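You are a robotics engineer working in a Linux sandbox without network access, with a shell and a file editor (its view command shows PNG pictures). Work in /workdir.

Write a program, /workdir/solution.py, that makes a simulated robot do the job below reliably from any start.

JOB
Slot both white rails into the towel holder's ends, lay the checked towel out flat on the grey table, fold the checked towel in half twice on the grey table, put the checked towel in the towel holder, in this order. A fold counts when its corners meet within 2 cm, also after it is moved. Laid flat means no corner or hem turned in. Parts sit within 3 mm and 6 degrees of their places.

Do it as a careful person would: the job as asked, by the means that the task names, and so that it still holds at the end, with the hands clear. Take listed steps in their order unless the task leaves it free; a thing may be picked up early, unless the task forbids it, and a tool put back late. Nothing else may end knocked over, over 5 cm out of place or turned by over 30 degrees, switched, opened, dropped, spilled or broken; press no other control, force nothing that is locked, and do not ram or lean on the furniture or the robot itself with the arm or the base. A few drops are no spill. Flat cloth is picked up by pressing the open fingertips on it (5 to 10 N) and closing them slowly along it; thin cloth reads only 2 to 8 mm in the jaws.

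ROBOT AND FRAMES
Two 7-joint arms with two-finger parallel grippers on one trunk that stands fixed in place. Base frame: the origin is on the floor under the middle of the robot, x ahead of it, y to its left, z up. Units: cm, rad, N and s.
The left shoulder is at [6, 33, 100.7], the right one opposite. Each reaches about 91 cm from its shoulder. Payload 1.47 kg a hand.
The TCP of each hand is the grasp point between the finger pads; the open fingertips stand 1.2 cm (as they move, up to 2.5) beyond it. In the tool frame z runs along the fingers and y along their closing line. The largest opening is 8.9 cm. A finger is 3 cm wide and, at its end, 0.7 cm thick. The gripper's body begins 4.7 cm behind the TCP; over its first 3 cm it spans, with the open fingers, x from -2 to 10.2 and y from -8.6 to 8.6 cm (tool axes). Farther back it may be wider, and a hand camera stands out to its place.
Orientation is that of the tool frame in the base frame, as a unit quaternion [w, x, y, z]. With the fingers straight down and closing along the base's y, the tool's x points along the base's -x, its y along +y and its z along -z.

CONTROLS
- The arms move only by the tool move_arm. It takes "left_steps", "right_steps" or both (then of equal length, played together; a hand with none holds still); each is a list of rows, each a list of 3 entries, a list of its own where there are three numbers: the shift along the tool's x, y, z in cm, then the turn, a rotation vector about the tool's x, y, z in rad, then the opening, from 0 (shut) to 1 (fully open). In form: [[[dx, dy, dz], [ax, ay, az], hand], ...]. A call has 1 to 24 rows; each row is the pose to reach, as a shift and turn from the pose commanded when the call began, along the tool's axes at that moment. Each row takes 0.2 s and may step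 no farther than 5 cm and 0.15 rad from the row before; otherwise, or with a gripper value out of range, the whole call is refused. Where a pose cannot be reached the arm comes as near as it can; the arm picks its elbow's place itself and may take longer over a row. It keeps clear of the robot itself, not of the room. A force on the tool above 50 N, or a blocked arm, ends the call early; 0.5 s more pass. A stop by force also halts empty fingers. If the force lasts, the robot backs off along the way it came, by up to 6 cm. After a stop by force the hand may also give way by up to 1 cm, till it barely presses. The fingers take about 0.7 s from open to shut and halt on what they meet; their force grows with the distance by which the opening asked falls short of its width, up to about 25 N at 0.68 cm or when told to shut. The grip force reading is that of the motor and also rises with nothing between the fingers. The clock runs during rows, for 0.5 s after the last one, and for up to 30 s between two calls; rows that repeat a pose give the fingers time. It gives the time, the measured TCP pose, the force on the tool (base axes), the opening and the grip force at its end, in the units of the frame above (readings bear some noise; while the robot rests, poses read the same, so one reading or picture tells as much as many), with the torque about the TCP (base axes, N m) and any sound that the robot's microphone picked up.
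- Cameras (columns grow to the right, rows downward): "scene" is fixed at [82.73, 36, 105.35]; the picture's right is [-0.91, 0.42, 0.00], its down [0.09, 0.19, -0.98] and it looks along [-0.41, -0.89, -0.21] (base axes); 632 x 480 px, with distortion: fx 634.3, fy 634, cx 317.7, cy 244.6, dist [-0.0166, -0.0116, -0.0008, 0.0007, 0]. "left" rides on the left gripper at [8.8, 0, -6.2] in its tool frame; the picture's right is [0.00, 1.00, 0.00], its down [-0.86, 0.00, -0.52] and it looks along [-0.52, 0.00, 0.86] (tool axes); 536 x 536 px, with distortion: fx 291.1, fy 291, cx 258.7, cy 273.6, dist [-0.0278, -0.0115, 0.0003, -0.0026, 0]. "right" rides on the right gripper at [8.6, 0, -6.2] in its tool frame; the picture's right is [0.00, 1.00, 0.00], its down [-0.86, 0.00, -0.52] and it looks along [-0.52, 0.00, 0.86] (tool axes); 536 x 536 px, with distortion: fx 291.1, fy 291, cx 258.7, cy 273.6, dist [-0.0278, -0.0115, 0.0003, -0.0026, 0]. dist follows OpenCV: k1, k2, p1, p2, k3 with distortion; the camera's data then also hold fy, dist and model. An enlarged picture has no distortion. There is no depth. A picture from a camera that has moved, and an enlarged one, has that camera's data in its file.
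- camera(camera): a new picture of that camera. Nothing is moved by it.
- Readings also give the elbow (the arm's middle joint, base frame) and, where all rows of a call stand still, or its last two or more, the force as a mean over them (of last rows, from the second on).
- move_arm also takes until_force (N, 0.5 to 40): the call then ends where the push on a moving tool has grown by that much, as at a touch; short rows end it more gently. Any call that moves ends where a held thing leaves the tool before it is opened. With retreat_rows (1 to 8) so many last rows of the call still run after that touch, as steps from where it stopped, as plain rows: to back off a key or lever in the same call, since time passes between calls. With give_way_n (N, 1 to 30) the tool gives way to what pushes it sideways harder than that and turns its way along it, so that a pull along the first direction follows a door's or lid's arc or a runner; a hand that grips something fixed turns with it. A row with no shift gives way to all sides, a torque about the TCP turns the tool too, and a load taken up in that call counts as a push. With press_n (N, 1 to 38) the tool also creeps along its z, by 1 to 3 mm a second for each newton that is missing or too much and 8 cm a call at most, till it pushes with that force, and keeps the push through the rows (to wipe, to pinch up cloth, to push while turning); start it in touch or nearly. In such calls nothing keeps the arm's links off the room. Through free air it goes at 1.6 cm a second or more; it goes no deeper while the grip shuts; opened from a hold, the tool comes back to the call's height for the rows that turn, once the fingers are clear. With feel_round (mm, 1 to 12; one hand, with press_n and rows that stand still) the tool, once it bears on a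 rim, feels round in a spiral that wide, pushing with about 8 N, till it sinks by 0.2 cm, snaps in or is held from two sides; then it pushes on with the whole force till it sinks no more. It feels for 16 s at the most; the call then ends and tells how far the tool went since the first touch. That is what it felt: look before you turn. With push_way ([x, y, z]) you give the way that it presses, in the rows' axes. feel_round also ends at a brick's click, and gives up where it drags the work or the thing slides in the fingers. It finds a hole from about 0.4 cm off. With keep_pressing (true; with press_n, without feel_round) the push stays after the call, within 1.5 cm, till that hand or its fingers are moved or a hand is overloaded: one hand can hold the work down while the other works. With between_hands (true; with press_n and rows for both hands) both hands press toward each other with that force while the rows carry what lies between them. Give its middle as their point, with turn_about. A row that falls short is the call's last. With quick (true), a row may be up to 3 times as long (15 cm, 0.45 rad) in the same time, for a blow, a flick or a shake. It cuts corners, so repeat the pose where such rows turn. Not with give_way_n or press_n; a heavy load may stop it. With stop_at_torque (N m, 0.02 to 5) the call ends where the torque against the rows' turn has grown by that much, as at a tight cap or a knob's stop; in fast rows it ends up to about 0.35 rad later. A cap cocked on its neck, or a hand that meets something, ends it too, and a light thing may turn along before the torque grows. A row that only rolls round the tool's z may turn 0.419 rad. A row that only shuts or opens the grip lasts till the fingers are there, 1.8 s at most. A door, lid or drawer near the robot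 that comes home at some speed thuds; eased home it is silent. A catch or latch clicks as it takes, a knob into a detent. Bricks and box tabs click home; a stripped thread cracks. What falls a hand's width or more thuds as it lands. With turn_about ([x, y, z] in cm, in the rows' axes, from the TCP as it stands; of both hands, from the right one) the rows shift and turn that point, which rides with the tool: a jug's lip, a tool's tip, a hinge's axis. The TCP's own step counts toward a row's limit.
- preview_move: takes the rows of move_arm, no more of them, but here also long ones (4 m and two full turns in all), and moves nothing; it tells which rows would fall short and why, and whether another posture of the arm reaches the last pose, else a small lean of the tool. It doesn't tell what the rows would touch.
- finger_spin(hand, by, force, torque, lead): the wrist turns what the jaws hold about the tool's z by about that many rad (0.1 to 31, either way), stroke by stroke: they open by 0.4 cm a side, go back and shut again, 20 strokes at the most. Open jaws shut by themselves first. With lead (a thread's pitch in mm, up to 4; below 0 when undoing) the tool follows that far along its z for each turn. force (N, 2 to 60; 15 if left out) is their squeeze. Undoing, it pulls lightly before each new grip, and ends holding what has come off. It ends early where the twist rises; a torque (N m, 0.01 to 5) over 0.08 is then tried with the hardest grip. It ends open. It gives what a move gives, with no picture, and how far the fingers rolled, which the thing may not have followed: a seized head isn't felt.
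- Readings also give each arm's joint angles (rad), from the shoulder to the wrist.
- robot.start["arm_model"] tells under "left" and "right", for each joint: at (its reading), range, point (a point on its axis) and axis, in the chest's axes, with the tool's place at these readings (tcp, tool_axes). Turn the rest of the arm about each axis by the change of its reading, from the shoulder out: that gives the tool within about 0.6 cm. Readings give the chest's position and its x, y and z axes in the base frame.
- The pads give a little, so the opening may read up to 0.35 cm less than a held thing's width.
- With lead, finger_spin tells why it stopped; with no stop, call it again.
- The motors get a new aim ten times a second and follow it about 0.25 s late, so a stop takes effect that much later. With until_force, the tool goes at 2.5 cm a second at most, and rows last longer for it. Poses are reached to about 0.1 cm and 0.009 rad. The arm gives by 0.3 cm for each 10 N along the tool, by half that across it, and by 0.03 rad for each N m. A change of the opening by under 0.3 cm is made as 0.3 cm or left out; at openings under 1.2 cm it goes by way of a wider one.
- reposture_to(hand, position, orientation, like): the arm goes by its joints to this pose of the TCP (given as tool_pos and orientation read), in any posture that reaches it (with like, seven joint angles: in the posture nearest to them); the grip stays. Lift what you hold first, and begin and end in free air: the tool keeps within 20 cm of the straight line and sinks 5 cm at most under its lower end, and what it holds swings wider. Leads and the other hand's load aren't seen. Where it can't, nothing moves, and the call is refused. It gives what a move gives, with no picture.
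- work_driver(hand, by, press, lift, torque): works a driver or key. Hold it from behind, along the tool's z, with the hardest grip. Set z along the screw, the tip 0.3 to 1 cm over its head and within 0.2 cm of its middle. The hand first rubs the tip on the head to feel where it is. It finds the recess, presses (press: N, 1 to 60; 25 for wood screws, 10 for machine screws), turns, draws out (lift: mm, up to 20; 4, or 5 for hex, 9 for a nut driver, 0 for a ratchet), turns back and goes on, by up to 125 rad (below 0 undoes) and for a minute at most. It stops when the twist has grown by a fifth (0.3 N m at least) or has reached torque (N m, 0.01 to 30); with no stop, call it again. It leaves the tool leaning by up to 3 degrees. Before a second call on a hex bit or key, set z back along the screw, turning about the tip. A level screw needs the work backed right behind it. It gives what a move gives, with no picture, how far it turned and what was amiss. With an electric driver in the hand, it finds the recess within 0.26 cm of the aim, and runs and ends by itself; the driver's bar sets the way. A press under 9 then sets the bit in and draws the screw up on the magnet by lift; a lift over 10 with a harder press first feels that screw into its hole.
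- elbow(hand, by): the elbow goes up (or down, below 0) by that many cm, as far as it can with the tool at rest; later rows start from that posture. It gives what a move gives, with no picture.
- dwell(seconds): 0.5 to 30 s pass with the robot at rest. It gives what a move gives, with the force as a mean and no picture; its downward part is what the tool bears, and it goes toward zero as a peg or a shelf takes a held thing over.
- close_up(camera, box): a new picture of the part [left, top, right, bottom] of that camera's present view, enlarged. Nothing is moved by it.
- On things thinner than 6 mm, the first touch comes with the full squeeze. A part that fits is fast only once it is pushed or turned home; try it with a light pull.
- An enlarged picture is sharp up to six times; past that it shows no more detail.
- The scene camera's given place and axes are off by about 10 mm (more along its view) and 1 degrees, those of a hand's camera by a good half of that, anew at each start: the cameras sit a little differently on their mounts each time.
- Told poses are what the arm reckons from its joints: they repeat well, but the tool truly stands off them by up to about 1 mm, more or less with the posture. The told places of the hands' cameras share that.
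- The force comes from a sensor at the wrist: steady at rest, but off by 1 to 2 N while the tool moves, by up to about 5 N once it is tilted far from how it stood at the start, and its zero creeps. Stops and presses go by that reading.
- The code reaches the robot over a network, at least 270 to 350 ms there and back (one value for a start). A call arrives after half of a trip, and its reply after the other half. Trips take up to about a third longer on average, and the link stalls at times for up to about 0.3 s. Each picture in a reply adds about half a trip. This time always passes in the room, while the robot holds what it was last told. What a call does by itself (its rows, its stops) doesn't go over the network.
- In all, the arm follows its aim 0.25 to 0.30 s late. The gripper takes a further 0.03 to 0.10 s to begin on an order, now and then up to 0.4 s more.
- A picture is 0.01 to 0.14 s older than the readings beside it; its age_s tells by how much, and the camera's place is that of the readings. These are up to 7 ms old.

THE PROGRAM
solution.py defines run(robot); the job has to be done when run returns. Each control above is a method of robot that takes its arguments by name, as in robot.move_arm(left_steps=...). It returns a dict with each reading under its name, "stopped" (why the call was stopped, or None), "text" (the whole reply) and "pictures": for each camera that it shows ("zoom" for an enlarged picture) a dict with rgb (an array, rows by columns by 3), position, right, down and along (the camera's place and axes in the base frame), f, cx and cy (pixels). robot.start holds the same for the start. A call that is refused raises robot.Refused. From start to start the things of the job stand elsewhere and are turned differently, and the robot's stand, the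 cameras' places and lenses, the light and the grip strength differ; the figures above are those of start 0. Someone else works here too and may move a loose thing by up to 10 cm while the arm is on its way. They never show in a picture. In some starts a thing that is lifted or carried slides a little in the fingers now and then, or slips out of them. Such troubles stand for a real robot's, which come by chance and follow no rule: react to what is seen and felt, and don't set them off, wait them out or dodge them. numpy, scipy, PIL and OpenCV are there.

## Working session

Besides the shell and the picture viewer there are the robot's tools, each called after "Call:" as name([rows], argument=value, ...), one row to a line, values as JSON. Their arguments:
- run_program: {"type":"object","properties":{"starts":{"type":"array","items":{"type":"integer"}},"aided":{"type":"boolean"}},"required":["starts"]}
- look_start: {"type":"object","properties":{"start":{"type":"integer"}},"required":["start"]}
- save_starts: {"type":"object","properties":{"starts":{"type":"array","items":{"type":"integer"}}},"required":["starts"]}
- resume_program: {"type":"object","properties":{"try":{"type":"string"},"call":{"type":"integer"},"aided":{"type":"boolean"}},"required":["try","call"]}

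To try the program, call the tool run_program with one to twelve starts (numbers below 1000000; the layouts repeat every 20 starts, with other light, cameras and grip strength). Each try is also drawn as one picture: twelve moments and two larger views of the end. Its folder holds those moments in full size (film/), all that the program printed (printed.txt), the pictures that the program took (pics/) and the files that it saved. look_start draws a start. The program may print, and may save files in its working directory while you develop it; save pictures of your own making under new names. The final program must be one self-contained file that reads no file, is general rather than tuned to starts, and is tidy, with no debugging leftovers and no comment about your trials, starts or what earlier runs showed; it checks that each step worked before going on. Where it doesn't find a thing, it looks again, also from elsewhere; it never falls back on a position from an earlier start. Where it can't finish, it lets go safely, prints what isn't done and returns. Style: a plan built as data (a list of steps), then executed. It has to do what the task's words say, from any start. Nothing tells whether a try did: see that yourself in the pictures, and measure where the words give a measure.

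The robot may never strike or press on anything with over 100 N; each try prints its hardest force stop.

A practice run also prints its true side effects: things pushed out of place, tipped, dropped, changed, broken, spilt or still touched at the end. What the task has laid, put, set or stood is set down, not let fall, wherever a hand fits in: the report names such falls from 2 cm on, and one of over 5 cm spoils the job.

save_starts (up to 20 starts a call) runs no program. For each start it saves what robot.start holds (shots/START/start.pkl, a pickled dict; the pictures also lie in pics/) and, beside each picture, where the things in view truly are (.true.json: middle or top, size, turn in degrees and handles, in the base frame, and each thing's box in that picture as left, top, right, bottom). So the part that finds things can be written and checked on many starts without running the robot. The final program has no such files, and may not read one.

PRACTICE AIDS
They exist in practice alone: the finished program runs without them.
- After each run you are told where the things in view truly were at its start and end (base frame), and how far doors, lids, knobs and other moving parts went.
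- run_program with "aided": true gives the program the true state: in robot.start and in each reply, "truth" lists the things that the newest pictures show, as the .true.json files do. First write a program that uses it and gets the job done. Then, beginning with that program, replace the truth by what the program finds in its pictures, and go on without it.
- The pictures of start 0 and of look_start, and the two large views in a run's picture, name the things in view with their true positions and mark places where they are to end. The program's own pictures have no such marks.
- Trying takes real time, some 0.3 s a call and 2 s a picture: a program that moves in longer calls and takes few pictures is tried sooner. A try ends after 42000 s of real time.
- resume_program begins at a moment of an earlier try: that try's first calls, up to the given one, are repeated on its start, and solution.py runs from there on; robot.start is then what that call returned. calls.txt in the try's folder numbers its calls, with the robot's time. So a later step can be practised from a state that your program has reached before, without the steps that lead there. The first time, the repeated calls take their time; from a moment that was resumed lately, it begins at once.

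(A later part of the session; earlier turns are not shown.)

```bash
cd /workdir; cat src/30_holder.py src/40_rails.py
```

```text
# ---------------------------------------------------------------- seeing the holder and the rails

HOLDER_SIZE = np.array([34.0, 23.0, 5.0])
BOARD = 0.8
FLOOR_Z, RIM_Z = TABLE_Z + BOARD, TABLE_Z + HOLDER_SIZE[2]
SLOT_OFFSET, SLOT_WIDTH, RIB = 15.6, 1.8, 0.4
RAIL_SIZE, RAIL_ROUNDING = np.array([21.2, 1.4, 4.2]), 0.13
MOUNT_SPREAD = np.array([0.01, 0.01, 0.01, 0.5, 0.5, 0.8])
BOX_EDGES = [(a, a | bit) for a in range(8) for bit in (1, 2, 4) if not a & bit]
BOX_CORNERS = np.array([[(k >> axis & 1) - 0.5 for axis in range(3)] for k in range(8)])


FIXED = (0.0,) * 6
ON_TABLE = (1.0, 1.0, 0.0, 0.0, 0.0, 0.1)
CLOSE_BY = (0.5, 0.5, 0.2, 0.003, 0.003, 0.02)
IN_JAWS = (1.0, 0.2, 0.5, 0.0, 0.05, 0.0)
FALLEN = (1.0, 1.0, 1.0, 0.03, 0.1, 0.1)


@dataclass
class Body:
    """A rigid thing made of boxes, each a middle and a size in the thing's own axes.

    The thing reaches by rounding beyond its boxes. play tells how freely it may be shifted along and
    turned about its axes to fit a picture.
    """
    boxes: list
    white: bool
    centre: np.ndarray
    axes: np.ndarray
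    rounding: float = 0.0
    play: tuple = ON_TABLE

    @property
    def angle(self):
        return angle_of(self.axes[:, 0])

    def moved(self, change):
        return replace(self, centre=self.to_world(change[:3]),
                       axes=self.axes @ Rotation.from_rotvec(change[3:]).as_matrix())

    def to_world(self, local):
        return self.centre + np.asarray(local) @ self.axes.T

    def to_local(self, points):
        return (np.asarray(points) - self.centre) @ self.axes

    def depth(self, origin, rays):
        """How far along each ray the thing is met, or infinity."""
        start, rays = self.to_local(origin), rays @ self.axes + 1e-12
        nearest = np.full(len(rays), np.inf)
        for middle, size in self.boxes:
            one, other = (middle - size / 2 - start) / rays, (middle + size / 2 - start) / rays
            enter, leave = np.minimum(one, other).max(1), np.maximum(one, other).min(1)
            nearest = np.where((enter < leave) & (enter > 0), np.minimum(nearest, enter), nearest)
        return nearest

    def edge_points(self, spacing):
        """Points along the edges and the edges' directions there, in the thing's own axes."""
        points, ways = [], []
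        for middle, size in self.boxes:
            corners = middle + BOX_CORNERS * size
            for a, b in BOX_EDGES:
                span = corners[b] - corners[a]
                count = max(5, int(np.linalg.norm(span) / spacing))
                points.append(corners[a] + span * np.linspace(0, 1, count + 2)[1:-1, None])
                ways.append(np.tile(unit(span), (count, 1)))
        return np.concatenate(points), np.concatenate(ways)


def level_axes(angle):
    return Rotation.from_euler("z", angle).as_matrix()


def holder_at(centre, angle):
    length, width, height = HOLDER_SIZE
    boxes = [([0, 0, BOARD / 2], [length, width, BOARD])]
    for side in (1, -1):
        boxes.append(([0, side * (width - BOARD) / 2, height / 2], [length, BOARD, height]))
        for end in (1, -1):
            boxes.append(([end * (SLOT_OFFSET + (SLOT_WIDTH + RIB) / 2), side * (width - 3 * BOARD) / 2, height / 2],
                          [RIB, BOARD, height]))
    return Body(list(np.array(boxes, float)), False, at_height(centre, TABLE_Z), level_axes(angle))


def rail_at(centre, angle, ground=FLOOR_Z):
    return Body([(np.zeros(3), RAIL_SIZE - 2 * RAIL_ROUNDING)], True, at_height(centre, ground + RAIL_SIZE[2] / 2),
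                level_axes(angle), RAIL_ROUNDING)


def rail_in_slot(holder, end):
    return rail_at(holder.to_world([end * SLOT_OFFSET, 0, 0]), holder.angle + PI / 2)


def is_wood(tones):
    red, yellow = tones[..., 0], tones[..., 1]
    return (red > 0.12) & (yellow > 0.05) & (yellow < 1.6 * red)


def spot_holder(view, near):
    """A rough pose of the holder, or None."""
    chart = Chart(near, 50, 0.4)
    tones, seen = chart.draw(view, TABLE_Z + 2.5)
    wood = ndimage.binary_fill_holes(chart.tidy(chart.tidy(is_wood(tones) & seen, 0.4, 0.8), 2.8, 0.4))
    patches = chart.patches(chart.tidy(wood, 0.4, 3.0), 150)
    return holder_at(*chart.box_round(patches[0])[:2]) if patches else None


def locate_holder(view, rough):
    """The holder fitted to a picture, and the share of its outline found.

    A slotted rail hides the end of the floor, so the lengthwise place is first taken from the walls' tops.
    """
    holder = fit_bodies([view], [rough], view.mount, reaches=(16, 8))[0][0]
    along = np.arange(-22, 22.01, 0.1)
    tops = [[(x, side * (HOLDER_SIZE[1] - BOARD) / 2, HOLDER_SIZE[2]) for x in along] for side in (1, -1)]
    tones, seen = view.tones(holder.to_world(tops))
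    wooden = np.where(seen, np.clip(tones[..., 0] / 0.1 - 1, -1, 1), 0).sum(0)
    shift = max(np.arange(-3.5, 3.51, 0.1), key=lambda x: wooden[abs(along - x) < HOLDER_SIZE[0] / 2].sum())
    bodies, _, shares = fit_bodies([view], [holder.moved([shift, 0, 0, 0, 0, 0])], view.mount, reaches=(4, 2, 2))
    return bodies[0], shares[0]


def is_seated(view, holder, end):
    """Whether a rail is down in this slot: its inner face shows pale, and its outline is in place."""
    home = rail_in_slot(holder, end)
    face = np.array([[(along, end * RAIL_SIZE[1] / 2, up) for along in range(-9, 10)] for up in (-1.2, 0, 1.2)])
    floor = [[(x, y, BOARD) for x in range(-14, 15, 2)] for y in range(-9, 10, 2)]
    face_hue, floor_hue = (paleness(view.colours(view.project(points)))
                           for points in (home.to_world(face), holder.to_world(floor)))
    covered = np.mean(face_hue > np.percentile(floor_hue, 30) + 0.07)
    bodies, _, shares = fit_bodies([view], [home, replace(holder, play=FIXED)], view.mount, reaches=(4, 2))
    log("  end", end, covered, np.median(face_hue), np.percentile(floor_hue, 30), shares[0], home.to_local(bodies[0].centre), math.degrees(bodies[0].angle - home.angle))
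    return (covered > 0.3 and shares[0] > 0.55 and np.linalg.norm(bodies[0].centre - home.centre) < 0.4 and
            abs(nearest_turn(bodies[0].angle - home.angle, 0)) < 0.025)


def spot_rails(view, holder, filled=()):
    """Rough poses of the loose rails in and about the holder: bright bars, sought in every direction."""
    chart = Chart(holder.centre, 34, 0.25)
    tones, seen = chart.draw(view, FLOOR_Z + RAIL_SIZE[2] - 0.5)
    blue = tones[..., 2] - tones[..., 1]
    wood = is_wood(tones) & seen
    if not wood.any():
        return []
    inside = chart.fill(rectangle(holder.centre, holder.angle, HOLDER_SIZE[0] + 6, HOLDER_SIZE[1]))
    levels = [min(np.median(blue[wood]), -0.2), 0.0, max(np.percentile(blue[inside & seen], 98), 0.2)]
    white = np.where(seen, np.interp(blue, levels, [0, 0.55, 1]), 0.55).astype(np.float32)
    for end in filled:
        inside &= ~chart.fill(rectangle(rail_in_slot(holder, end).centre, holder.angle, 5, HOLDER_SIZE[1]))
    stencil = Chart((0, 0), 13, chart.cell)
    shapes = list(itertools.product(holder.angle + np.radians(np.arange(0, 180, 3)), RAIL_SIZE[1:]))
    scores = []
    for angle, width in shapes:
        bar = stencil.fill(rectangle((0, 0), angle, RAIL_SIZE[0], width))
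        tips = stencil.fill(rectangle((0, 0), angle, RAIL_SIZE[0] + 2, width)) & ~bar
        flanks = [stencil.fill(rectangle(side * (width / 2 + 1.4) * left_of(heading(angle)), angle, RAIL_SIZE[0], 1.4))
                  for side in (1, -1)]
        bar, tips, *flanks = (cv2.filter2D(white, -1, np.float32(part / part.sum())) for part in [bar, tips] + flanks)
        scores.append((bar - 0.85 * np.maximum(*flanks) - 0.15 * np.minimum(*flanks) - 0.1 * tips) * inside)
    scores, rails = np.array(scores), []
    while len(rails) + len(filled) < 2 and scores.max() > 0.2:
        k, row, column = np.unravel_index(scores.argmax(), scores.shape)
        log("  spotted", float(scores.max()), shapes[k][1])
        rails.append(rail_at(chart.points[row, column], shapes[k][0]))
        scores[:, chart.fill(rectangle(rails[-1].centre, shapes[k][0], 2 * RAIL_SIZE[0], 5.0))] = 0
    return rails


def resting_poses(view, rough):
    """How a rail spotted in this picture may rest: on edge or on its side, each end on the floor or propped up."""
    lens = view.pose()[0]
    rays = rough.to_world(RAIL_SIZE * [[0.5, 0, 0.4], [-0.5, 0, 0.4]]) - lens
    for roll, height in ((0.0, RAIL_SIZE[2]), (-PI / 2, RAIL_SIZE[1])):
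        for props in ((0, 0), (0, 4.2), (4.2, 0), (0, 2), (2, 0), (4.2, 4.2)):
            tops = lens + rays * ((FLOOR_Z + height + np.array(props) - lens[2]) / rays[:, 2])[:, None]
            along = unit(tops[0] - tops[1])
            axes = level_axes(angle_of(along)) @ Rotation.from_euler("xy", [roll, -math.asin(along[2])]).as_matrix()
            yield replace(rough, centre=tops.mean(0) - [0, 0, height / 2], axes=axes, play=FALLEN)


def locate_rail(views, rough, others):
    """The pose of a loose rail that fits the pictures best, and the share of its outline found."""
    best, best_share = None, 0.0
    for guess in resting_poses(views[0], rough):
        bodies, _, shares = fit_bodies(views, [guess] + others, views[0].mount, reaches=(14, 7, 3, 2))
        log("  guess", shares[0], others[-1].to_local(bodies[0].centre), bodies[0].axes[2])
        if shares[0] > best_share:
            best, best_share = bodies[0], shares[0]
        if best_share > 0.85:
            break
    return best, best_share


def paleness(colours, black=30):
    """High for white and grey, low for wood and for what is darker than black."""
    return colours[..., 2] / (colours[..., 0] + black)


def find_steps(colours, by_hue, black):
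    """Where each row of colours steps from dark or wooden to pale, and whether it does."""
    if by_hue:
        profiles = 200 * paleness(ndimage.gaussian_filter1d(colours, 3.0, axis=1), black)
    else:
        change = colours[:, -6:].mean(1) - colours[:, :6].mean(1)
        profiles = np.einsum("ijk,ik->ij", colours, change) / (np.linalg.norm(change, axis=1, keepdims=True) + 1)
        profiles *= (paleness(colours[:, -6:].mean(1), black) > paleness(colours[:, :6].mean(1), black) + 0.06)[:, None]
    slopes = ndimage.gaussian_filter1d(profiles, 3.0, order=1)
    peaks = slopes[:, 8:-8].argmax(1) + 8
    before, top, after = (slopes[np.arange(len(peaks)), peaks + k] for k in (-1, 0, 1))
    return (peaks + 0.5 * (before - after) / np.minimum(before - 2 * top + after, -1e-6),
            (top > 0.8) & (top >= before) & (top >= after))


def match_edges(view, mount, bodies, reach):
    """Finds, within reach pixels of where the bodies' outlines should be, where they are in the picture.

    Gives for each body its outline points (own axes), the pixels found, the outline's normals there,
    and the number of points that were sought.
    """
    place, _ = view.pose(mount)
    offsets = np.arange(-reach - 2, reach + 2.01, 0.25)
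    matches = []
    for body in bodies:
        local, ways = body.edge_points(0.6)
        points, ways = body.to_world(local), ways @ body.axes.T
        rays = points - place
        aside = np.cross(rays, ways)
        aside *= (np.linalg.norm(rays, axis=1) / view.focal[0] / (np.linalg.norm(aside, axis=1) + 1e-9))[:, None]

        def pale_at(shift):
            depths = np.array([other.depth(place, rays + shift * aside) for other in bodies])
            whites = np.array([other.white for other in bodies])[depths.argmin(0)]
            return np.where(np.isinf(depths.min(0)), 1.0, whites)

        rise = pale_at(0.05) - pale_at(-0.05)
        hidden = np.min([other.depth(place, rays) for other in bodies], axis=0) < 0.999
        pixels = view.project(points, mount)
        usable = (rise != 0) & (rise == pale_at(2.5) - pale_at(-2.5)) & ~hidden & view.clear(pixels)
        if not usable.any():
            matches.append((local[:0], pixels[:0], pixels[:0], 0))
            continue
        tangents = view.project(points + 0.1 * ways, mount) - pixels
        normals = tangents[:, ::-1] * [-1, 1] / (np.linalg.norm(tangents, axis=1, keepdims=True) + 1e-9)
        normals *= np.sign(np.sum(normals * (view.project(points + aside, mount) - pixels), 1) * rise)[:, None]
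        local, pixels, normals = local[usable], pixels[usable], normals[usable]
        rim = view.project(points + body.rounding * aside / np.linalg.norm(aside, axis=1, keepdims=True), mount)
        bulge = abs(np.sum((rim[usable] - pixels) * normals, 1))
        lines = pixels[:, None] + (offsets - bulge[:, None])[..., None] * normals[:, None]
        shifts, good = find_steps(view.colours(lines), reach > 2, 30 if body.white else 3)
        matches.append((local[good], (pixels + (offsets[0] + 0.25 * shifts[:, None]) * normals)[good], normals[good], len(local)))
    return matches


def fit_bodies(views, bodies, mount, calibrate=False, reaches=(8, 4, 2, 2)):
    """Shifts and turns the bodies on the table till their outlines fit the pictures.

    With calibrate, the camera's mount is fitted too. Gives the bodies, the mount, and for each body the
    share of its outline that was found in its place.
    """
    scale = np.concatenate([body.play for body in bodies] + [MOUNT_SPREAD * calibrate])
    free = scale > 0
    for reach in reaches:
        matches = [match_edges(view, mount, bodies, reach) for view in views]

        def unpack(values):
            changes = np.zeros(len(scale))
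            changes[free] = values * scale[free]
            return [body.moved(change) for body, change in zip(bodies, changes.reshape(-1, 6))], mount + changes[-6:]

        def misses(values):
            moved, trial = unpack(values)
            return [np.concatenate([np.sum((view.project(body.to_world(found[k][0]), trial) - found[k][1]) *
                                           found[k][2], 1) for view, found in zip(views, matches)])
                    for k, body in enumerate(moved)]

        def cost(values):
            miss = np.concatenate(misses(values))
            return np.concatenate([miss / (1 + (8 * miss / reach)**2)**0.25, 0.2 * reach * values,
                                   math.sqrt(2 * reach) * unpack(values)[1] / MOUNT_SPREAD])

        values = optimize.least_squares(cost, np.zeros(free.sum()), max_nfev=20).x
        shares = [np.sum(abs(miss) < 1.4) / max(12, sum(found[k][3] for found in matches))
                  for k, miss in enumerate(misses(values))]
        bodies, mount = unpack(values)
    return bodies, mount, shares


# ---------------------------------------------------------------- slotting the rails

ENTRY_TILT = 0.047
ENTRY_SWINGS = (0.0, 0.009, -0.009)
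CARRY_CLEARANCE, FINGER_ROOM = 2.0, 4.4
SIGHTING = {"height": 0.8, "short": 0.4, "inward": 3.8}
END_PLAY = (HOLDER_SIZE[1] - 2 * BOARD - RAIL_SIZE[0]) / 2
SEARCH_SPOTS = [(50, -48), (50, -15), (45, -70), (70, -40), (50, 10)]
HANDOVER_SPOT, HANDOVER_ROLL = np.array([44.0, -4.0, 94.0]), -0.62


def rail_held(point, turn=(0, 0, 0)):
    """A rail in the axes of a hand that grips this point of it, turned so from straight onto its top edge."""
< truncated lines 302-325 >
...self):
        for spot in SEARCH_SPOTS:
            self.holder = spot_holder(self.eye.look(spot, 55), spot)
            if self.holder:
                return
        raise Trouble("the towel holder is not in sight")

    def view_from_above(self):
        """A picture with the holder in its middle; the holder's rough pose is taken from it."""
        for _ in range(4):
            if self.holder is None:
                self.search()
            before = self.holder
            view = self.eye.look(before.centre, 38, closing_yaw("right", before.centre, heading(before.angle)))
            self.holder = spot_holder(view, before.centre)
            if self.holder:
                self.holder = holder_at(self.holder.centre, nearest_turn(self.holder.angle, before.angle))
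                if np.linalg.norm(self.holder.centre - before.centre) < 5:
                    return view
        raise Trouble("the towel holder could not be brought into view")

    def calibrate(self):
        """Finds how the camera really sits on its mount, from pictures of the holder taken all round."""
        views = [self.view_from_above()]
        bodies = [self.holder] + spot_rails(views[0], self.holder)
        centre = self.holder.centre[:2]
        for turn, distance, aside in ((-PI / 2, 30, 0), (-0.3, 42, 11), (0.3, 42, -11), (PI / 2, 24, 0)):
            yaw = easy_yaw("right", centre) + turn
            views.append(self.eye.look(centre + aside * left_of(heading(yaw)), distance, yaw))
        bodies, mount, shares = fit_bodies(views, bodies, np.zeros(6), True, (20, 12, 6, 3, 2, 2))
        log("calibrated", mount, shares, bodies[0].centre, math.degrees(bodies[0].angle))
        if shares[0] < 0.55 or max(abs(mount) / MOUNT_SPREAD) > 4:
            raise Trouble("the pictures of the towel holder do not agree")
        self.eye.mount, self.holder = mount, bodies[0]

    def inspect(self):
        """Looks where the holder is, whether the rails pushed home are still there, and where loose ones are."""
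        self.overview = self.view_from_above()
        self.holder, share = locate_holder(self.overview, self.holder)
        if share < 0.4:
            raise Trouble("the towel holder's outline could not be made out")
        self.filled = [end for end in self.filled if is_seated(self.overview, self.holder, end)]
        self.loose = spot_rails(self.overview, self.holder, self.filled)
        log("inspect", share, self.holder.centre, self.filled, [self.holder.to_local(b.centre) for b in self.loose])

    def choose_way(self):
        """Which slot the first loose rail goes to, the wall that the camera is to be over, and the yaw to grip with.

        The turn on the way is to pass by the other rail, and the wrist is to stay well within its range.
        """
        rail, ways = self.loose[0], []
        for end, half_turns, side in itertools.product({1, -1} - set(self.filled), (0, 1), (1, -1)):
            spot = self.holder.to_world([end * (SLOT_OFFSET - SIGHTING["inward"]), 0, 0])
            yaw = nearest_turn(rail.angle + half_turns * PI, easy_yaw("right", rail.centre), 2 * PI)
            turn = nearest_turn(self.holder.angle + side * PI / 2 - yaw, 0, 2 * PI)
            swept = at_height([spot[:2] + along * heading(yaw + share * turn)
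                               for along in range(-10, 11) for share in np.linspace(0, 1, 10)], TABLE_Z)
            crosses = any((abs(other.to_local(swept)[:, :2]) < RAIL_SIZE[:2] / 2 + 0.3).all(1).any()
                          for other in self.loose[1:])
            strain = max(abs(yaw - easy_yaw("right", rail.centre)), abs(yaw + turn - easy_yaw("right", spot)))
            ways.append((strain + 10 * (strain > 2.45) + 2 * crosses + 0.2 * abs(turn), end, side, yaw))
        return min(ways)[1:]

    def examine_rail(self, yaw):
        """The first loose rail's full pose, from pictures of both its sides; its x points against the yaw."""
        rough = rail_at(self.loose[0].centre, yaw + PI)
        views = [self.overview] + [self.eye.look(rough.centre[:2] + aside * left_of(heading(yaw)), 30, yaw)
                                   for aside in (13, -13)]
        slotted = [replace(rail_in_slot(self.holder, end), play=FIXED) for end in self.filled]
        dump("examine", (views, rough, self.loose[1:] + slotted + [self.holder]))
        rail, share = locate_rail(views, rough, self.loose[1:] + slotted + [self.holder])
        if share < 0.5:
            raise Trouble("the rail could not be made out")
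        return rail

    def grip(self, hand, held, rail, width):
        """Comes onto the rail from 4.5 cm away and shuts the jaws on it."""
        arms = self.arms
        arms.go({hand: hand_for(held, rail, 4.5, width + 2.6)})
        if not arms.go({hand: hand_for(held, rail)}, until_force=6):
            raise Trouble("the fingers met something on their way to the rail")
        arms.go({hand: arms.shifted(hand, 0, gap=0)})
        if abs(arms.width(hand) - width) > 0.35:
            raise Trouble("the rail is not in the jaws")
        arms.holding = {hand}

    def draw_from_wall(self, rail, inward):
        """Presses the shut fingertips on a rail, and slides it so far toward the holder's middle."""
        arms, yaw = self.arms, closing_yaw("right", rail.centre, inward)
        top = rail.to_world(BOX_CORNERS * RAIL_SIZE)[:, 2].max()
        arms.go({"right": fingertips_at("right", at_height(rail.centre, RIM_Z + 3), yaw, 0.0)}, rest=1)
        arms.go({"right": fingertips_at("right", at_height(rail.centre, top - 0.3), yaw, 0.0)}, until_force=3)
        pos, axes = arms.pos("right"), arms.axes("right")
        arms.play([{"right": (pos + share * inward, axes, 0.0)} for share in [0, 0, 0, *np.linspace(0, 1, 12)]], press_n=5)
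        arms.go({"right": arms.shifted("right", np.array([0, 0, 5]))})

    def pick_rail(self, yaw):
        """Takes up the first loose rail by its faces, with one end under the camera."""
        rail = self.examine_rail(yaw)
        upright = rail.axes[2, 2] > 0.7
        self.held, width = (BY_FACES, RAIL_SIZE[1]) if upright else (BY_EDGES, RAIL_SIZE[2])
        _, aside, height = self.holder.to_local(hand_for(self.held, rail).pos)
        if width / 2 + FINGER_ROOM > HOLDER_SIZE[1] / 2 - abs(aside) > 0 and height < HOLDER_SIZE[2]:
            self.draw_from_wall(rail, (math.copysign(3.6, aside) - aside) * self.holder.axes[:, 1])
            raise Trouble("the rail lay too near the holder's wall")
        self.arms.go({"right": hand_for(self.held, rail, 10, FULL_GAP)}, rest=1)
        bodies = [replace(rail, play=ON_TABLE if upright else FALLEN)] + self.loose[1:] + [self.holder]
        bodies, _, shares = fit_bodies([self.eye.snap()], bodies, self.eye.mount)
        log("near", shares, rail.to_local(bodies[0].centre), self.holder.to_local(bodies[-1].centre))
        if shares[0] < 0.4 or np.linalg.norm(bodies[0].centre - rail.centre) > 1.2:
            raise Trouble("the rail is no longer where it was")
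        self.grip("right", self.held, rail, width)
        self.lift_clear()
        if not upright:
            self.turn_upright()

    def turn_upright(self):
        """Passes a rail that is held by its edges to the left hand, and takes it back by its faces."""
        arms = self.arms
        level = replace(BY_FACES, centre=HANDOVER_SPOT, axes=level_axes(-PI / 2))
        rolled = level.moved([0, 0, 0, HANDOVER_ROLL, 0, 0])
        arms.go({"right": replace(arms.here("right"), pos=at_height(arms.pos("right"), HANDOVER_SPOT[2]))},
                {"right": hand_for(BY_EDGES, rolled), "left": hand_for(BY_FAR_END, rolled, 14)}, step=3)
        self.grip("left", BY_FAR_END, rolled, RAIL_SIZE[1])
        arms.go({"right": hand_for(BY_EDGES, rolled, gap=7)}, {"right": hand_for(BY_EDGES, rolled, 9)})
        arms.go({"right": hand_for(BY_FACES, level, 12), "left": hand_for(BY_FAR_END, level)})
        self.grip("right", BY_FACES, level, RAIL_SIZE[1])
        self.held = BY_FACES
        arms.go({"left": hand_for(BY_FAR_END, level, gap=4)}, {"left": hand_for(BY_FAR_END, level, 9)},
                {"left": PARKED["left"]})

    def rail_in_hand(self):
        axes = self.arms.axes("right")
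        return replace(self.held, centre=self.arms.pos("right") + axes @ self.held.centre, axes=axes @ self.held.axes)

    def lift_clear(self):
        """Lifts the rail straight up till it is clear of the holder's rim."""
        lowest = self.rail_in_hand().to_world(BOX_CORNERS * RAIL_SIZE)[:, 2].min()
        rise = np.array([0, 0, max(0.0, RIM_Z + CARRY_CLEARANCE - lowest)])
        self.arms.go({"right": self.arms.shifted("right", rise)}, step=1.2)

    def over_slot(self, slot, height, short=0.0, tilt=0.0, inward=0.0, swing=0.0):
        """The move that has the rail's end under the camera so high above the rim and so far short of home.

        slot names the holder's end and the wall that the camera is over. tilt raises the rail's other end and
        swing moves it aside.
        """
        end, side = slot
        axes = self.holder.axes @ level_axes(swing - side * PI / 2) @ Rotation.from_euler("y", tilt).as_matrix()
        corner = self.holder.to_world([end * (SLOT_OFFSET - inward), side * (short - RAIL_SIZE[0] / 2),
                                       HOLDER_SIZE[2] + height])
        rail = replace(self.held, centre=corner - axes @ (RAIL_SIZE * [0.5, 0, -0.5]), axes=axes)
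        return {"right": hand_for(self.held, rail)}

    def carry(self, slot):
        """Brings the rail along the holder, and then turns it across, beside its slot."""
        spot = self.holder.to_world([slot[0] * (SLOT_OFFSET - SIGHTING["inward"]), 0, 0])
        lengthwise = self.holder.axes[:, 0] * self.holder.axes[:, 0].dot(spot - self.rail_in_hand().centre)
        self.arms.go({"right": self.arms.shifted("right", lengthwise)},
                     self.over_slot(slot, **dict(SIGHTING, height=CARRY_CLEARANCE)), step=2)

    def measure(self):
        """Sees in one picture how the rail sits in the jaws and where the holder is; gives how far the rail slid."""
        if self.arms.width("right") < RAIL_SIZE[1] / 2:
            raise Slipped("the rail has left the jaws")
        expected, holder = self.rail_in_hand(), replace(self.holder, play=CLOSE_BY)
        (rail, holder), _, shares = fit_bodies([self.eye.snap()], [expected, holder], self.eye.mount,
                                               reaches=(40, 20, 10, 5, 2, 2))
        log("held", shares, expected.to_local(rail.centre), np.degrees(Rotation.from_matrix(expected.axes.T @ rail.axes).as_rotvec()), self.holder.to_local(holder.centre))
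        if min(shares) < 0.4:
            raise Trouble("the rail and its slot could not be made out")
        axes, ends = self.arms.axes("right"), RAIL_SIZE * [[0.5, 0, 0], [-0.5, 0, 0]]
        self.holder = holder
        self.held = replace(rail, centre=(rail.centre - self.arms.pos("right")) @ axes, axes=axes.T @ rail.axes)
        if self.held.to_local([[1.5, 0, 2.5], [-1.5, 0, 2.5]])[:, 2].min() < -RAIL_SIZE[2] / 2 - 0.1:
            raise Trouble("the rail sits too deep in the jaws")
        return np.linalg.norm(rail.to_world(ends) - expected.to_world(ends), axis=1).max()

    def sight(self, slot):
        """Holds the rail just over the rim beside its slot till it is seen to sit still in the jaws."""
        for _ in range(4):
            self.arms.go(self.over_slot(slot, **SIGHTING), step=1.5, rest=2)
            if self.measure() < 0.7:
                return
            self.lift_clear()
        raise Trouble("the rail keeps sliding in the jaws")

    def push_home(self, slot, swing):
        """Dips one end of the rail into its slot, sets it against the wall, levels it and lowers it.

        Tells whether it went all the way down.
        """
        arms = self.arms

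        def pose(*arguments):
            return self.over_slot(slot, *arguments, swing=swing)

        arms.go(pose(0.45, 0.3, ENTRY_TILT), step=1, rest=1)
        arms.go(pose(0.45, 0.3, ENTRY_TILT), rest=1)
        levelled = pose(-1.1, -END_PLAY / 2)
        arms.go(pose(-0.65, 0.3, ENTRY_TILT), pose(-0.65, -END_PLAY / 2, ENTRY_TILT), levelled,
                step=0.15, until_force=5)
        log("in", swing, arms.pos("right") - levelled["right"].pos, arms.force("right"), arms.readings["right_torque"])
        if arms.pos("right")[2] < levelled["right"].pos[2] + 0.5:
            arms.go(pose(-1.5), pose(FLOOR_Z - RIM_Z - 0.8), step=0.3, until_force=7)
        log("home", arms.pos("right") - pose(FLOOR_Z - RIM_Z)["right"].pos, arms.force("right"))
        return arms.pos("right")[2] < pose(FLOOR_Z - RIM_Z)["right"].pos[2] + 0.45

    def stand_back(self):
        """Stands the held rail lengthwise in the holder, away from the other loose one."""
        aside = sum(-math.copysign(4.0, self.holder.to_local(other.centre)[1]) for other in self.loose[1:])
        angle = nearest_turn(self.holder.angle, easy_yaw("right", self.holder.centre) + PI)
        spot = self.holder.to_world([0, aside, 0])
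        self.lift_clear()
        self.arms.go({"right": hand_for(self.held, rail_at(spot, angle, RIM_Z + CARRY_CLEARANCE))}, step=2)
        self.arms.go({"right": hand_for(self.held, rail_at(spot, angle, FLOOR_Z - 1))}, step=0.4, until_force=6)

    def insert(self, slot):
        """Tries the rail in its slot, each time measured afresh and swung a little differently."""
        self.carry(slot)
        for swing in ENTRY_SWINGS:
            self.sight(slot)
            if self.push_home(slot, swing):
                return
            self.lift_clear()
        raise Trouble("the rail does not go into its slot")

    def slot_rail(self):
        """Slots a loose rail; if it will not go in, it is stood back in the holder."""
        arms = self.arms
        if not self.loose:
            raise Trouble("no loose rail is in sight")
        end, side, yaw = self.choose_way()
        try:
            self.pick_rail(yaw)
            self.insert((end, side))
            self.filled.append(end)
        except Trouble as trouble:
            if arms.holding == {"right"} and not isinstance(trouble, Slipped):
                self.stand_back()
            raise
        finally:
            arms.holding.clear()
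            arms.go({"right": arms.shifted("right", 0, gap=arms.width("right") + 2.6)},
                    {"right": arms.shifted("right", np.array([0, 0, 10]))})

    def fill(self, count):
        """Slots another rail, unless so many are in already."""
        if len(self.filled) < count:
            self.slot_rail()
            self.inspect()
        self.require(count)

    def require(self, count):
        if len(self.filled) < count:
            raise Trouble("a rail is not seen in its slot")

    def confirm(self):
        """Looks afresh where the holder is and that both rails are in."""
        self.inspect()
        self.require(2)
```

```bash
cd /workdir; cat src/50_cloth.py; cat src/90_plan.py; cat dev/h9.py dev/which.py dev/log.py
```

```text
# ---------------------------------------------------------------- seeing the towel and the free table

TOWEL_LENGTH, TOWEL_WIDTH = 47.2, 33.2
CLOTH_Z = TABLE_Z + 0.2
OUTLINE_STEP = 0.15
TRUE_CORNER = 1.5


def is_yellow(tones):
    return (tones[..., 1] > 0.38) & (tones[..., 1] > 1.9 * tones[..., 0])


def fit_line(points):
    """A point on the line through the points, its direction from the first to the last, and their scatter."""
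    middle = points.mean(0)
    _, spread, ways = np.linalg.svd(points - middle, full_matrices=False)
    return middle, ways[0] * math.copysign(1.0, ways[0] @ (points[-1] - points[0])), spread[1] / math.sqrt(len(points))


def crossing(one, other):
    """Where two lines, each a point and a direction, meet."""
    return one[0] + one[1] * ((other[0] - one[0]) @ left_of(other[1])) / (one[1] @ left_of(other[1]) + 1e-9)


@dataclass
class Corner:
    """A pointed place of the towel's outline; its edges lead anticlockwise and clockwise from the tip.

    The lower the flaw, the more it looks like a true corner that lies flat.
    """
    tip: np.ndarray
    edges: np.ndarray
    flaw: float

    @property
    def inward(self):
        return unit(self.edges.sum(0))


class Cloth:
    """The towel as one picture shows it, taken to lie at height z."""

    def __init__(self, view, near, z=CLOTH_Z):
        self.chart = chart = Chart(near, 42, 0.14)
        self.tones, seen = chart.draw(view, z)
        self.yellow = is_yellow(self.tones) & seen
        warmth = ndimage.gaussian_filter(self.tones[..., 0] + self.tones[..., 1], 0.7)
        striped = (warmth > 0.13) & (self.tones[..., 0] < 0.18) & chart.grown(self.yellow, 1.2) & seen
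        mask = (striped | self.yellow) & (warmth > cv2.dilate(warmth, chart.disc(0.3)) / 2)
        patches = chart.patches(chart.tidy(mask, 0.55, 0.15), 25)
        if not patches:
            raise Trouble("the towel is not in sight")
        self.mask = ndimage.binary_fill_holes(patches[0])
        self.area = self.mask.sum() * chart.cell**2
        self.centre = chart.points[self.mask].mean(0)
        self.unseen = chart.grown(~seen, 0.8)
        self.whole = not (self.mask & self.unseen).any()
        self.outline = self._trace()

    def _trace(self):
        """Evenly spaced points round the towel, anticlockwise."""
        contour = max(cv2.findContours(self.mask.astype(np.uint8), cv2.RETR_EXTERNAL, cv2.CHAIN_APPROX_NONE)[0], key=len)
        points = ndimage.gaussian_filter1d(self.chart.place(contour[:, 0]), 1.2, axis=0, mode="wrap")
        if cv2.contourArea(points.astype(np.float32), oriented=True) < 0:
            points = points[::-1]
        run = np.concatenate([[0], np.cumsum(np.linalg.norm(np.diff(points, axis=0), axis=1))])
        return np.stack([np.interp(np.arange(0, run[-1], OUTLINE_STEP), run, column) for column in points.T], axis=1)

    def at(self, layer, points):
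        column, row = np.moveaxis(np.clip(self.chart.pixel(points).round().astype(int), 0, self.chart.size - 1), -1, 0)
        return layer[row, column]

    def corners(self):
        """The pointed places of the outline, the most corner-like first."""
        span = round(2.5 / OUTLINE_STEP)
        before, after = self.outline - np.roll(self.outline, span, 0), np.roll(self.outline, -span, 0) - self.outline
        turns = np.arctan2(before[:, 0] * after[:, 1] - before[:, 1] * after[:, 0], (before * after).sum(1))
        peaks = np.flatnonzero((turns > 0.7) & (turns == ndimage.maximum_filter1d(turns, 2 * span, mode="wrap")))
        return sorted((self._corner(k) for k in peaks if not self.at(self.unseen, self.outline[k])),
                      key=lambda corner: corner.flaw)

    def _corner(self, index):
        """A true corner is square and sharp, and holds one plain, evenly lit check with a stripe on each side."""
        steps = np.arange(round(0.7 / OUTLINE_STEP), round(5.5 / OUTLINE_STEP))
        lines = [fit_line(self.outline.take(index + side * steps, axis=0, mode="wrap")) for side in (1, -1)]
        edges, tip = np.array([line[1] for line in lines]), self.outline[index]
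        bluntness = np.linalg.norm(crossing(*lines) - tip)
        if bluntness < 1.2:
            tip = crossing(*lines)
        grid = tip + np.moveaxis(np.meshgrid(*[np.arange(1.2, 6.7, 0.2)] * 2, indexing="ij"), 0, -1) @ edges
        yellow, light = self.at(self.yellow, grid), self.at(self.tones[..., 2], grid)
        flaws = [abs(edges[0] @ edges[1]) / 0.4, max(line[2] for line in lines) / 0.3, bluntness / 1.5,
                 (1 - yellow[:12, :12].mean()) / 0.2, light[:12, :12].std() / 0.15,
                 yellow[12:, :12].mean(1).min(), yellow[:12, 12:].mean(0).min()]
        return Corner(tip, edges, float(np.linalg.norm(flaws)))

    def tip_toward(self, way):
        """The most corner-like place at the end of the towel that reaches farthest this way."""
        tip = self.outline[np.argmax(self.outline @ way)]
        for corner in self.corners():
            if (tip - corner.tip) @ way < (6 if corner.flaw < TRUE_CORNER else 1.5):
                return corner
        around = self.chart.points[self.mask]
        inward = angle_of(around[np.linalg.norm(around - tip, axis=1) < 6].mean(0) - tip)
        return Corner(tip, np.array([heading(inward - PI / 4), heading(inward + PI / 4)]), 3.0)

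    def side_line(self, start, way, length):
        """The line that fits the outline beside a stretch from start along way, and how far the outline covers that."""
        offsets = self.outline - start
        along = offsets @ way
        near = np.flatnonzero((along > 1) & (along < length) & (abs(offsets @ left_of(way)) < 0.7 + 0.12 * along))
        if len(near) < 10:
            return (start, way, math.inf), 0.0
        return fit_line(self.outline[near[np.argsort(along[near])]]), len(near) * OUTLINE_STEP

    def hem_toward(self, way):
        """The middle of a hem that lies open this way, facing outward, or None. One of its corners may be turned in."""
        for corner, side in itertools.product(self.corners(), (1, -1)):
            along = corner.edges[0 if side > 0 else 1]
            if corner.flaw > TRUE_CORNER or side * left_of(along) @ way > -0.75:
                continue
            (point, along, scatter), covered = self.side_line(corner.tip, along, TOWEL_WIDTH - 6)
            outward = -side * left_of(along)
            start = point + along * ((corner.tip - point) @ along)
            band = self.outline[abs((self.outline - start) @ outward + 4) < 4] - start
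            width = (band @ along).max()
            log("hem?", corner.tip, corner.flaw, scatter, covered, width)
            if scatter < 0.45 and covered > TOWEL_WIDTH - 12 and -2.6 < width - TOWEL_WIDTH < 1.5:
                return Spot(start + along * TOWEL_WIDTH / 2, angle_of(outward))
        return None

    def gap_to(self, point):
        return np.linalg.norm(self.outline - point, axis=1).min()

    def quadrangle(self):
        """The corners of the four-sided figure that fits the outline, anticlockwise from the start of a long side.

        Also gives how far the outline strays from that figure.
        """
        corners = rectangle(*self.chart.box_round(self.mask))
        for _ in range(3):
            lines = []
            for start, end in zip(corners, np.roll(corners, -1, 0)):
                along = (self.outline - start) @ unit(end - start)
                aside = abs((self.outline - start) @ left_of(unit(end - start)))
                near = (along > 1.5) & (along < np.linalg.norm(end - start) - 1.5) & (aside < 4)
                if near.sum() < 10:
                    return corners, math.inf
                lines.append(fit_line(self.outline[near]))
            corners = np.array([crossing(lines[k - 1], lines[k]) for k in range(4)])
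        border = np.concatenate([np.linspace(start, end, 40) for start, end in zip(corners, np.roll(corners, -1, 0))])
        gaps = np.linalg.norm(border[:, None] - self.outline, axis=2)
        return corners, max(gaps.min(1).max(), gaps.min(0).max() - 0.3)


@dataclass
class Spot:
    """A place on the table with a direction that counts as ahead."""
    centre: np.ndarray
    angle: float

    def at(self, ahead, left=0.0):
        return self.centre + ahead * heading(self.angle) + left * left_of(heading(self.angle))

    def moved(self, ahead, left=0.0):
        return Spot(self.at(ahead, left), self.angle)

    def locate(self, point):
        """How far ahead and to the left a point lies."""
        offset = np.asarray(point)[:2] - self.centre
        return offset @ heading(self.angle), offset @ left_of(heading(self.angle))

    def border(self, behind, ahead, right, left):
        corners = [self.at(-behind, -right), self.at(ahead, -right), self.at(ahead, left), self.at(-behind, left)]
        return np.concatenate([np.linspace(corners[k - 1], corners[k], 24) for k in range(4)])


class Table:
    """Where the table top is free, as far as it has been seen."""

    def __init__(self, views, near, holder):
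        self.chart = chart = Chart(near, 52, 0.5)
        seen_at_all, taken = np.zeros((2, chart.size, chart.size), bool)
        edges = []
        for view in views:
            tones, seen = chart.draw(view)
            towel = chart.grown(chart.tidy(is_yellow(tones) & seen, 1.0, 0.5), 2.0)
            taken |= seen & ~towel & (np.linalg.norm(tones[..., :2], axis=-1) > 0.17)
            seen_at_all |= seen
            edges += self._edges(tones, seen & ~towel, near)
        if not edges:
            raise Trouble("the table's edge is not in sight")
        self.edge = max(edges)
        taken = chart.tidy(taken, 1.0, 1.0) | ~seen_at_all
        box = chart.fill(rectangle(holder.centre, holder.angle, *HOLDER_SIZE[:2]))
        brink = chart.points[..., 0] < self.edge
        tall = taken & seen_at_all & ~chart.grown(box, 6) & ~chart.grown(brink, 2)
        self._to = {"anything": self._distances(taken | box | brink), "low things": self._distances(tall | box),
                    "tall things": self._distances(tall)}

    def _edges(self, tones, seen, near):
        """The x of every long, sharp step between the robot and the given place; the last is the table's edge."""
        steps = np.linalg.norm(tones[3:] - tones[:-3], axis=-1)
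        steps = ndimage.maximum_filter1d(steps, 3, axis=0)
        usable = seen[3:] & seen[:-3] & (abs(self.chart.points[3:, :, 1] - near[1]) < 22)
        return [x for x, row, use in zip(self.chart.points[:, 0, 0], steps, usable)
                if x < near[0] - 10 and use.sum() > 50 and np.percentile(row[use], 35) > 0.12]

    def _distances(self, taken):
        return self.chart.cell * (ndimage.distance_transform_edt(~taken) - ndimage.distance_transform_edt(taken))

    def room(self, points, to="anything"):
        """How far the points are from things on the table; "anything" takes in the table's edge."""
        column, row = np.moveaxis(np.clip(self.chart.pixel(points).round().astype(int), 0, self.chart.size - 1), -1, 0)
        return self._to[to][row, column]

    def spots(self, turns, zones, spans):
        """Places for a piece of work, the best first, each well apart from the ones before.

        turns is the range of their direction, against the mean direction of the two arms. Each zone names what
        to keep clear of, by how much, and how far the work extends behind, ahead, to the right and to the left.
        Each span names a point of the robot, a point ahead and to the left of the spot, and a range of distances.
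        """
        centres = self.chart.points[::2, ::2].reshape(-1, 2)
        centres = centres[self.room(centres) > 8]
        natural = np.mean([np.arctan2(*(centres - SHOULDER[hand][:2]).T[::-1]) for hand in HANDS], axis=0)
        angles, costs = np.radians(np.arange(-60, 61, 4)), []
        for angle in angles:
            spot = Spot(np.zeros(2), angle)
            cost = 150 * excess(angle - natural, *turns)**2 + 3 * (angle - natural - np.mean(turns))**2
            for to, wanted, extent in zones:
                cost += 40 * np.maximum(1 - self.room(centres[:, None] + spot.border(*extent), to).min(1) / wanted, 0)**2
            for anchor, point, least, most in spans:
                cost += excess(np.linalg.norm(centres + spot.at(*point) - anchor[:2], axis=1), least, most)**2 / 6
            costs.append(cost)
        costs = np.array(costs)
        for _ in range(12):
            k, j = np.unravel_index(costs.argmin(), costs.shape)
            log("spot", centres[j], math.degrees(angles[k]), float(costs[k, j]), [float(self.room(Spot(centres[j], angles[k]).border(*extent), to).min()) for to, _, extent in zones], np.array([np.linalg.norm(Spot(centres[j], angles[k]).at(*point) - anchor[:2]) for anchor, point, _, _ in spans]).round())
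            yield Spot(centres[j], angles[k])
            costs[np.hypot(30 * (angles[:, None] - angles[k]), np.linalg.norm(centres - centres[j], axis=1)) < 4] = np.inf


# ---------------------------------------------------------------- the plan

@dataclass
class Step:
    """act raises Trouble unless it has worked. The hands are then freed, and it or an earlier step is done again."""
    name: str
    act: Callable
    free_hands: Callable
    back_to: str = None
    tries: int = 4


def park(arms):
    """Opens both hands, lifts them and takes them away from the work."""
    arms.holding.clear()
    for hand in HANDS:
        arms.go({hand: arms.shifted(hand, 0, FULL_GAP)},
                {hand: arms.shifted(hand, np.array([0, 0, max(0.0, PARKED[hand].pos[2] - arms.pos(hand)[2])]))})
    with contextlib.suppress(OutOfReach):
        arms.go(PARKED)
    for hand in HANDS:
        x, y, z, w = Rotation.from_matrix(orientation(PARKED[hand].yaw)).as_quat()
        with contextlib.suppress(Trouble):
            arms.call("reposture_to", hand=hand, position=PARKED[hand].pos.tolist(), orientation=[w, x, y, z],
                      like=list(arms.robot.start[hand + "_joint angles"]))


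def make_plan(arms):
    eye = Eye(arms)
    work, spreader = HolderWork(arms, eye), Spreader(arms, eye)
    folder = Folder(arms, spreader)
    stower = Stower(arms, folder, work)
    clear, put_down = partial(park, arms), spreader.put_down
    log(keep(arms, eye, work, spreader, folder, stower))
    rails, hang, flat = "find the rails", "take the towel by a corner", "lay the towel flat"
    check_half, check_quarter = "see that the first fold meets", "see that the second fold meets"
    return [
        Step("take the hands aside", partial(arms.go, PARKED), clear),
        Step("calibrate the camera", work.calibrate, clear),
        Step(rails, work.inspect, clear),
        Step("slot the first rail", partial(work.fill, 1), clear, rails, 8),
        Step("slot the second rail", partial(work.fill, 2), clear, rails, 8),
        Step("find room on the table", lambda: spreader.survey(work.holder), clear),
        Step(hang, spreader.take_corner, put_down, hang, 8),
        Step("take the opposite corner", spreader.take_diagonal, put_down, hang, 6),
        Step("take it by a hem", spreader.take_hem, put_down, hang, 6),
        Step("lay it down by that hem", spreader.lay_back, put_down, hang, 6),
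        Step(flat, spreader.lay_flat, put_down, hang, 6),
        Step("pinch its middle", folder.pinch_single, clear, flat),
        Step("fold it in half", partial(folder.fold, FIRST_FOLD), put_down, hang),
        Step(check_half, folder.check_half, clear, hang),
        Step("pinch its new middle", folder.pinch_double, put_down, hang),
        Step("fold it in half again", partial(folder.fold, SECOND_FOLD), put_down, hang),
        Step("look at the holder again", stower.confirm_holder, clear, rails),
        Step(check_quarter, folder.check_quarter, clear, hang),
        Step("slide the folded towel up to the holder", stower.line_up, clear, check_quarter),
        Step("gather its closed edge", stower.scoop, clear, check_quarter),
        Step("draw it into the holder", stower.tow, put_down, check_quarter),
        Step("see that it lies folded in the holder", stower.check, clear, hang),
        Step("take the hands clear", clear, clear),
    ]


def execute(plan):
    """Works through the plan; gives the steps that are left undone."""
    names, failures, index = [step.name for step in plan], collections.Counter(), 0
    while index < len(plan):
        step = plan[index]
        try:
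            log(begin(step))
            step.act()
            index += 1
        except Trouble as trouble:
            print(f"Could not {step.name}: {trouble}.")
            log("TROUBLE", repr(trouble))
            with contextlib.suppress(Trouble):
                step.free_hands()
            failures[step.name] += 1
            if failures[step.name] == step.tries:
                break
            index = names.index(step.back_to or step.name)
    return plan[index:]


def run(robot):
    arms = Arms(robot)
    undone = execute(make_plan(arms))
    if undone:
        with contextlib.suppress(Trouble):
            park(arms)
        print("Not done: " + "; ".join(step.name for step in undone) + ".")
    else:
        print("The rails are slotted, and the folded towel is in the holder.")
_begin = begin
def begin(step):
    if _ARMS[0].readings['t'] > CAP and ('a corner' in step.name or 'rail' in step.name): raise SystemError('time')
    _begin(step)
CAP = 480
def run(robot):
    k = layout(robot)
    TRY.update(fling=int(k in (0, 3, 8, 10, 13, 18)))
    log('VARIANT', k, TRY)
    arms = Arms(robot)
    plan = make_plan(arms)
    plan = [replace(s, tries=1) if 'fold' in s.name or 'new middle' in s.name or 'the holder' in s.name else s for s in plan]
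    try: print([s.name for s in execute(plan)])
    except SystemError: print('time cap')
LAYOUTS = {0: [51.0, -52.3], 1: [42.1, -55.4], 2: [44.4, -49.7], 3: [49.5, -47.7], 4: [43.1, -46.6], 5: [48.4, -42.4], 6: [47.6, -45.7], 7: [59.2, -48.1], 8: [55.4, -29.6], 9: [41.6, -49.0], 10: [56.8, -55.3], 11: [55.1, -57.5], 12: [48.4, -33.4], 13: [47.0, -60.3], 14: [48.7, -38.6], 15: [56.2, -51.6], 16: [44.7, -53.3], 17: [52.0, -41.1], 18: [50.9, -49.9], 19: [47.1, -39.7]}
def layout(robot):
    h = [t for t in robot.start['truth'] if t['name'] == 'towel holder' and 'centre' in t][0]['centre'][:2]
    return min(LAYOUTS, key=lambda k: math.dist(LAYOUTS[k], h))


import pickle
LOG = open('log.txt', 'w')
np.set_printoptions(precision=2, suppress=True, linewidth=250, legacy='1.25')
def _r(a): return round(a, 2) if isinstance(a, float) else [_r(b) for b in a] if isinstance(a, (list, tuple)) else a
def log(*a):
    if a and a[0] is not None: print(*map(_r, a), file=LOG, flush=True)
_N = [0]
_KINDS = (View, Body, Spot, Table, Chart, Corner)
def _plain(o):
    if isinstance(o, (list, tuple)): return [_plain(b) for b in o]
    if isinstance(o, _KINDS): return dict({k: _plain(v) for k, v in o.__dict__.items()}, _class=type(o).__name__)
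    return o
def _unplain(o):
    if isinstance(o, list): return [_unplain(b) for b in o]
    if isinstance(o, dict) and '_class' in o:
        x = object.__new__(globals()[o['_class']]); x.__dict__.update({k: _unplain(v) for k, v in o.items() if k != '_class'}); return x
    return o
def dump(name, o):
    _N[0] += 1; pickle.dump(_plain(o), open(f'dump_{_N[0]:02d}_{name}.pkl', 'wb'))
_ARMS = []
_STATE = ['mount', 'holder', 'held', 'filled', 'table', 'lane', 'where', 'tail', 'strung_out', 'trail', 'landing', 'packet', 'crease', 'half', 'flap', 'turns', 'way']
def keep(*things): _ARMS[:] = things
def begin(step):
    t = _ARMS[0].readings['t']
    log('STEP', step.name, t)
    pickle.dump([{k: _plain(v) for k, v in x.__dict__.items() if k in _STATE} for x in _ARMS[1:]], open(f'state_{t:06.1f}.pkl', 'wb'))
def restore(state):
    for x, d in zip(_ARMS[1:], state): x.__dict__.update({k: _unplain(v) for k, v in d.items()})
def truth(cam='right'):
    r = _ARMS[0].call('camera', camera=cam) if cam == 'scene' else _ARMS[0].readings
    t = [t for t in r.get('truth', []) if t['name'] == 'checked towel']
    if t:
        C = np.array(t[0]['own_corners'])
        log('   TRUTH', (C - [*C.mean(0)[:2], 74]).round(1).tolist(), C.mean(0)[:2], t[0]['lies_open'], t[0]['top_z'], 'pairs', np.array([np.linalg.norm(C[i] - C[j]) for i, j in ((0, 3), (1, 2), (0, 1), (3, 2), (0, 2), (1, 3))]).round(1))
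        return C
_SCENE = []
def peek(point, w=60, tag=''):
    arms = _ARMS[0]
    if not _SCENE: _SCENE.append(View(arms.call('camera', camera='scene')['pictures']['scene'], np.zeros(6)))
    u, v = _SCENE[0].project(np.asarray(point, float)[None])[0]
    u, v = np.clip(u, w, 631 - w), np.clip(v, w * .75, 479 - w * .75)
    r = arms.call('close_up', camera='scene', box=[int(u - w), int(v - w * .75), int(u + w), int(v + w * .75)])
    log('peek', tag, r.get('t', arms.readings['t']))
```

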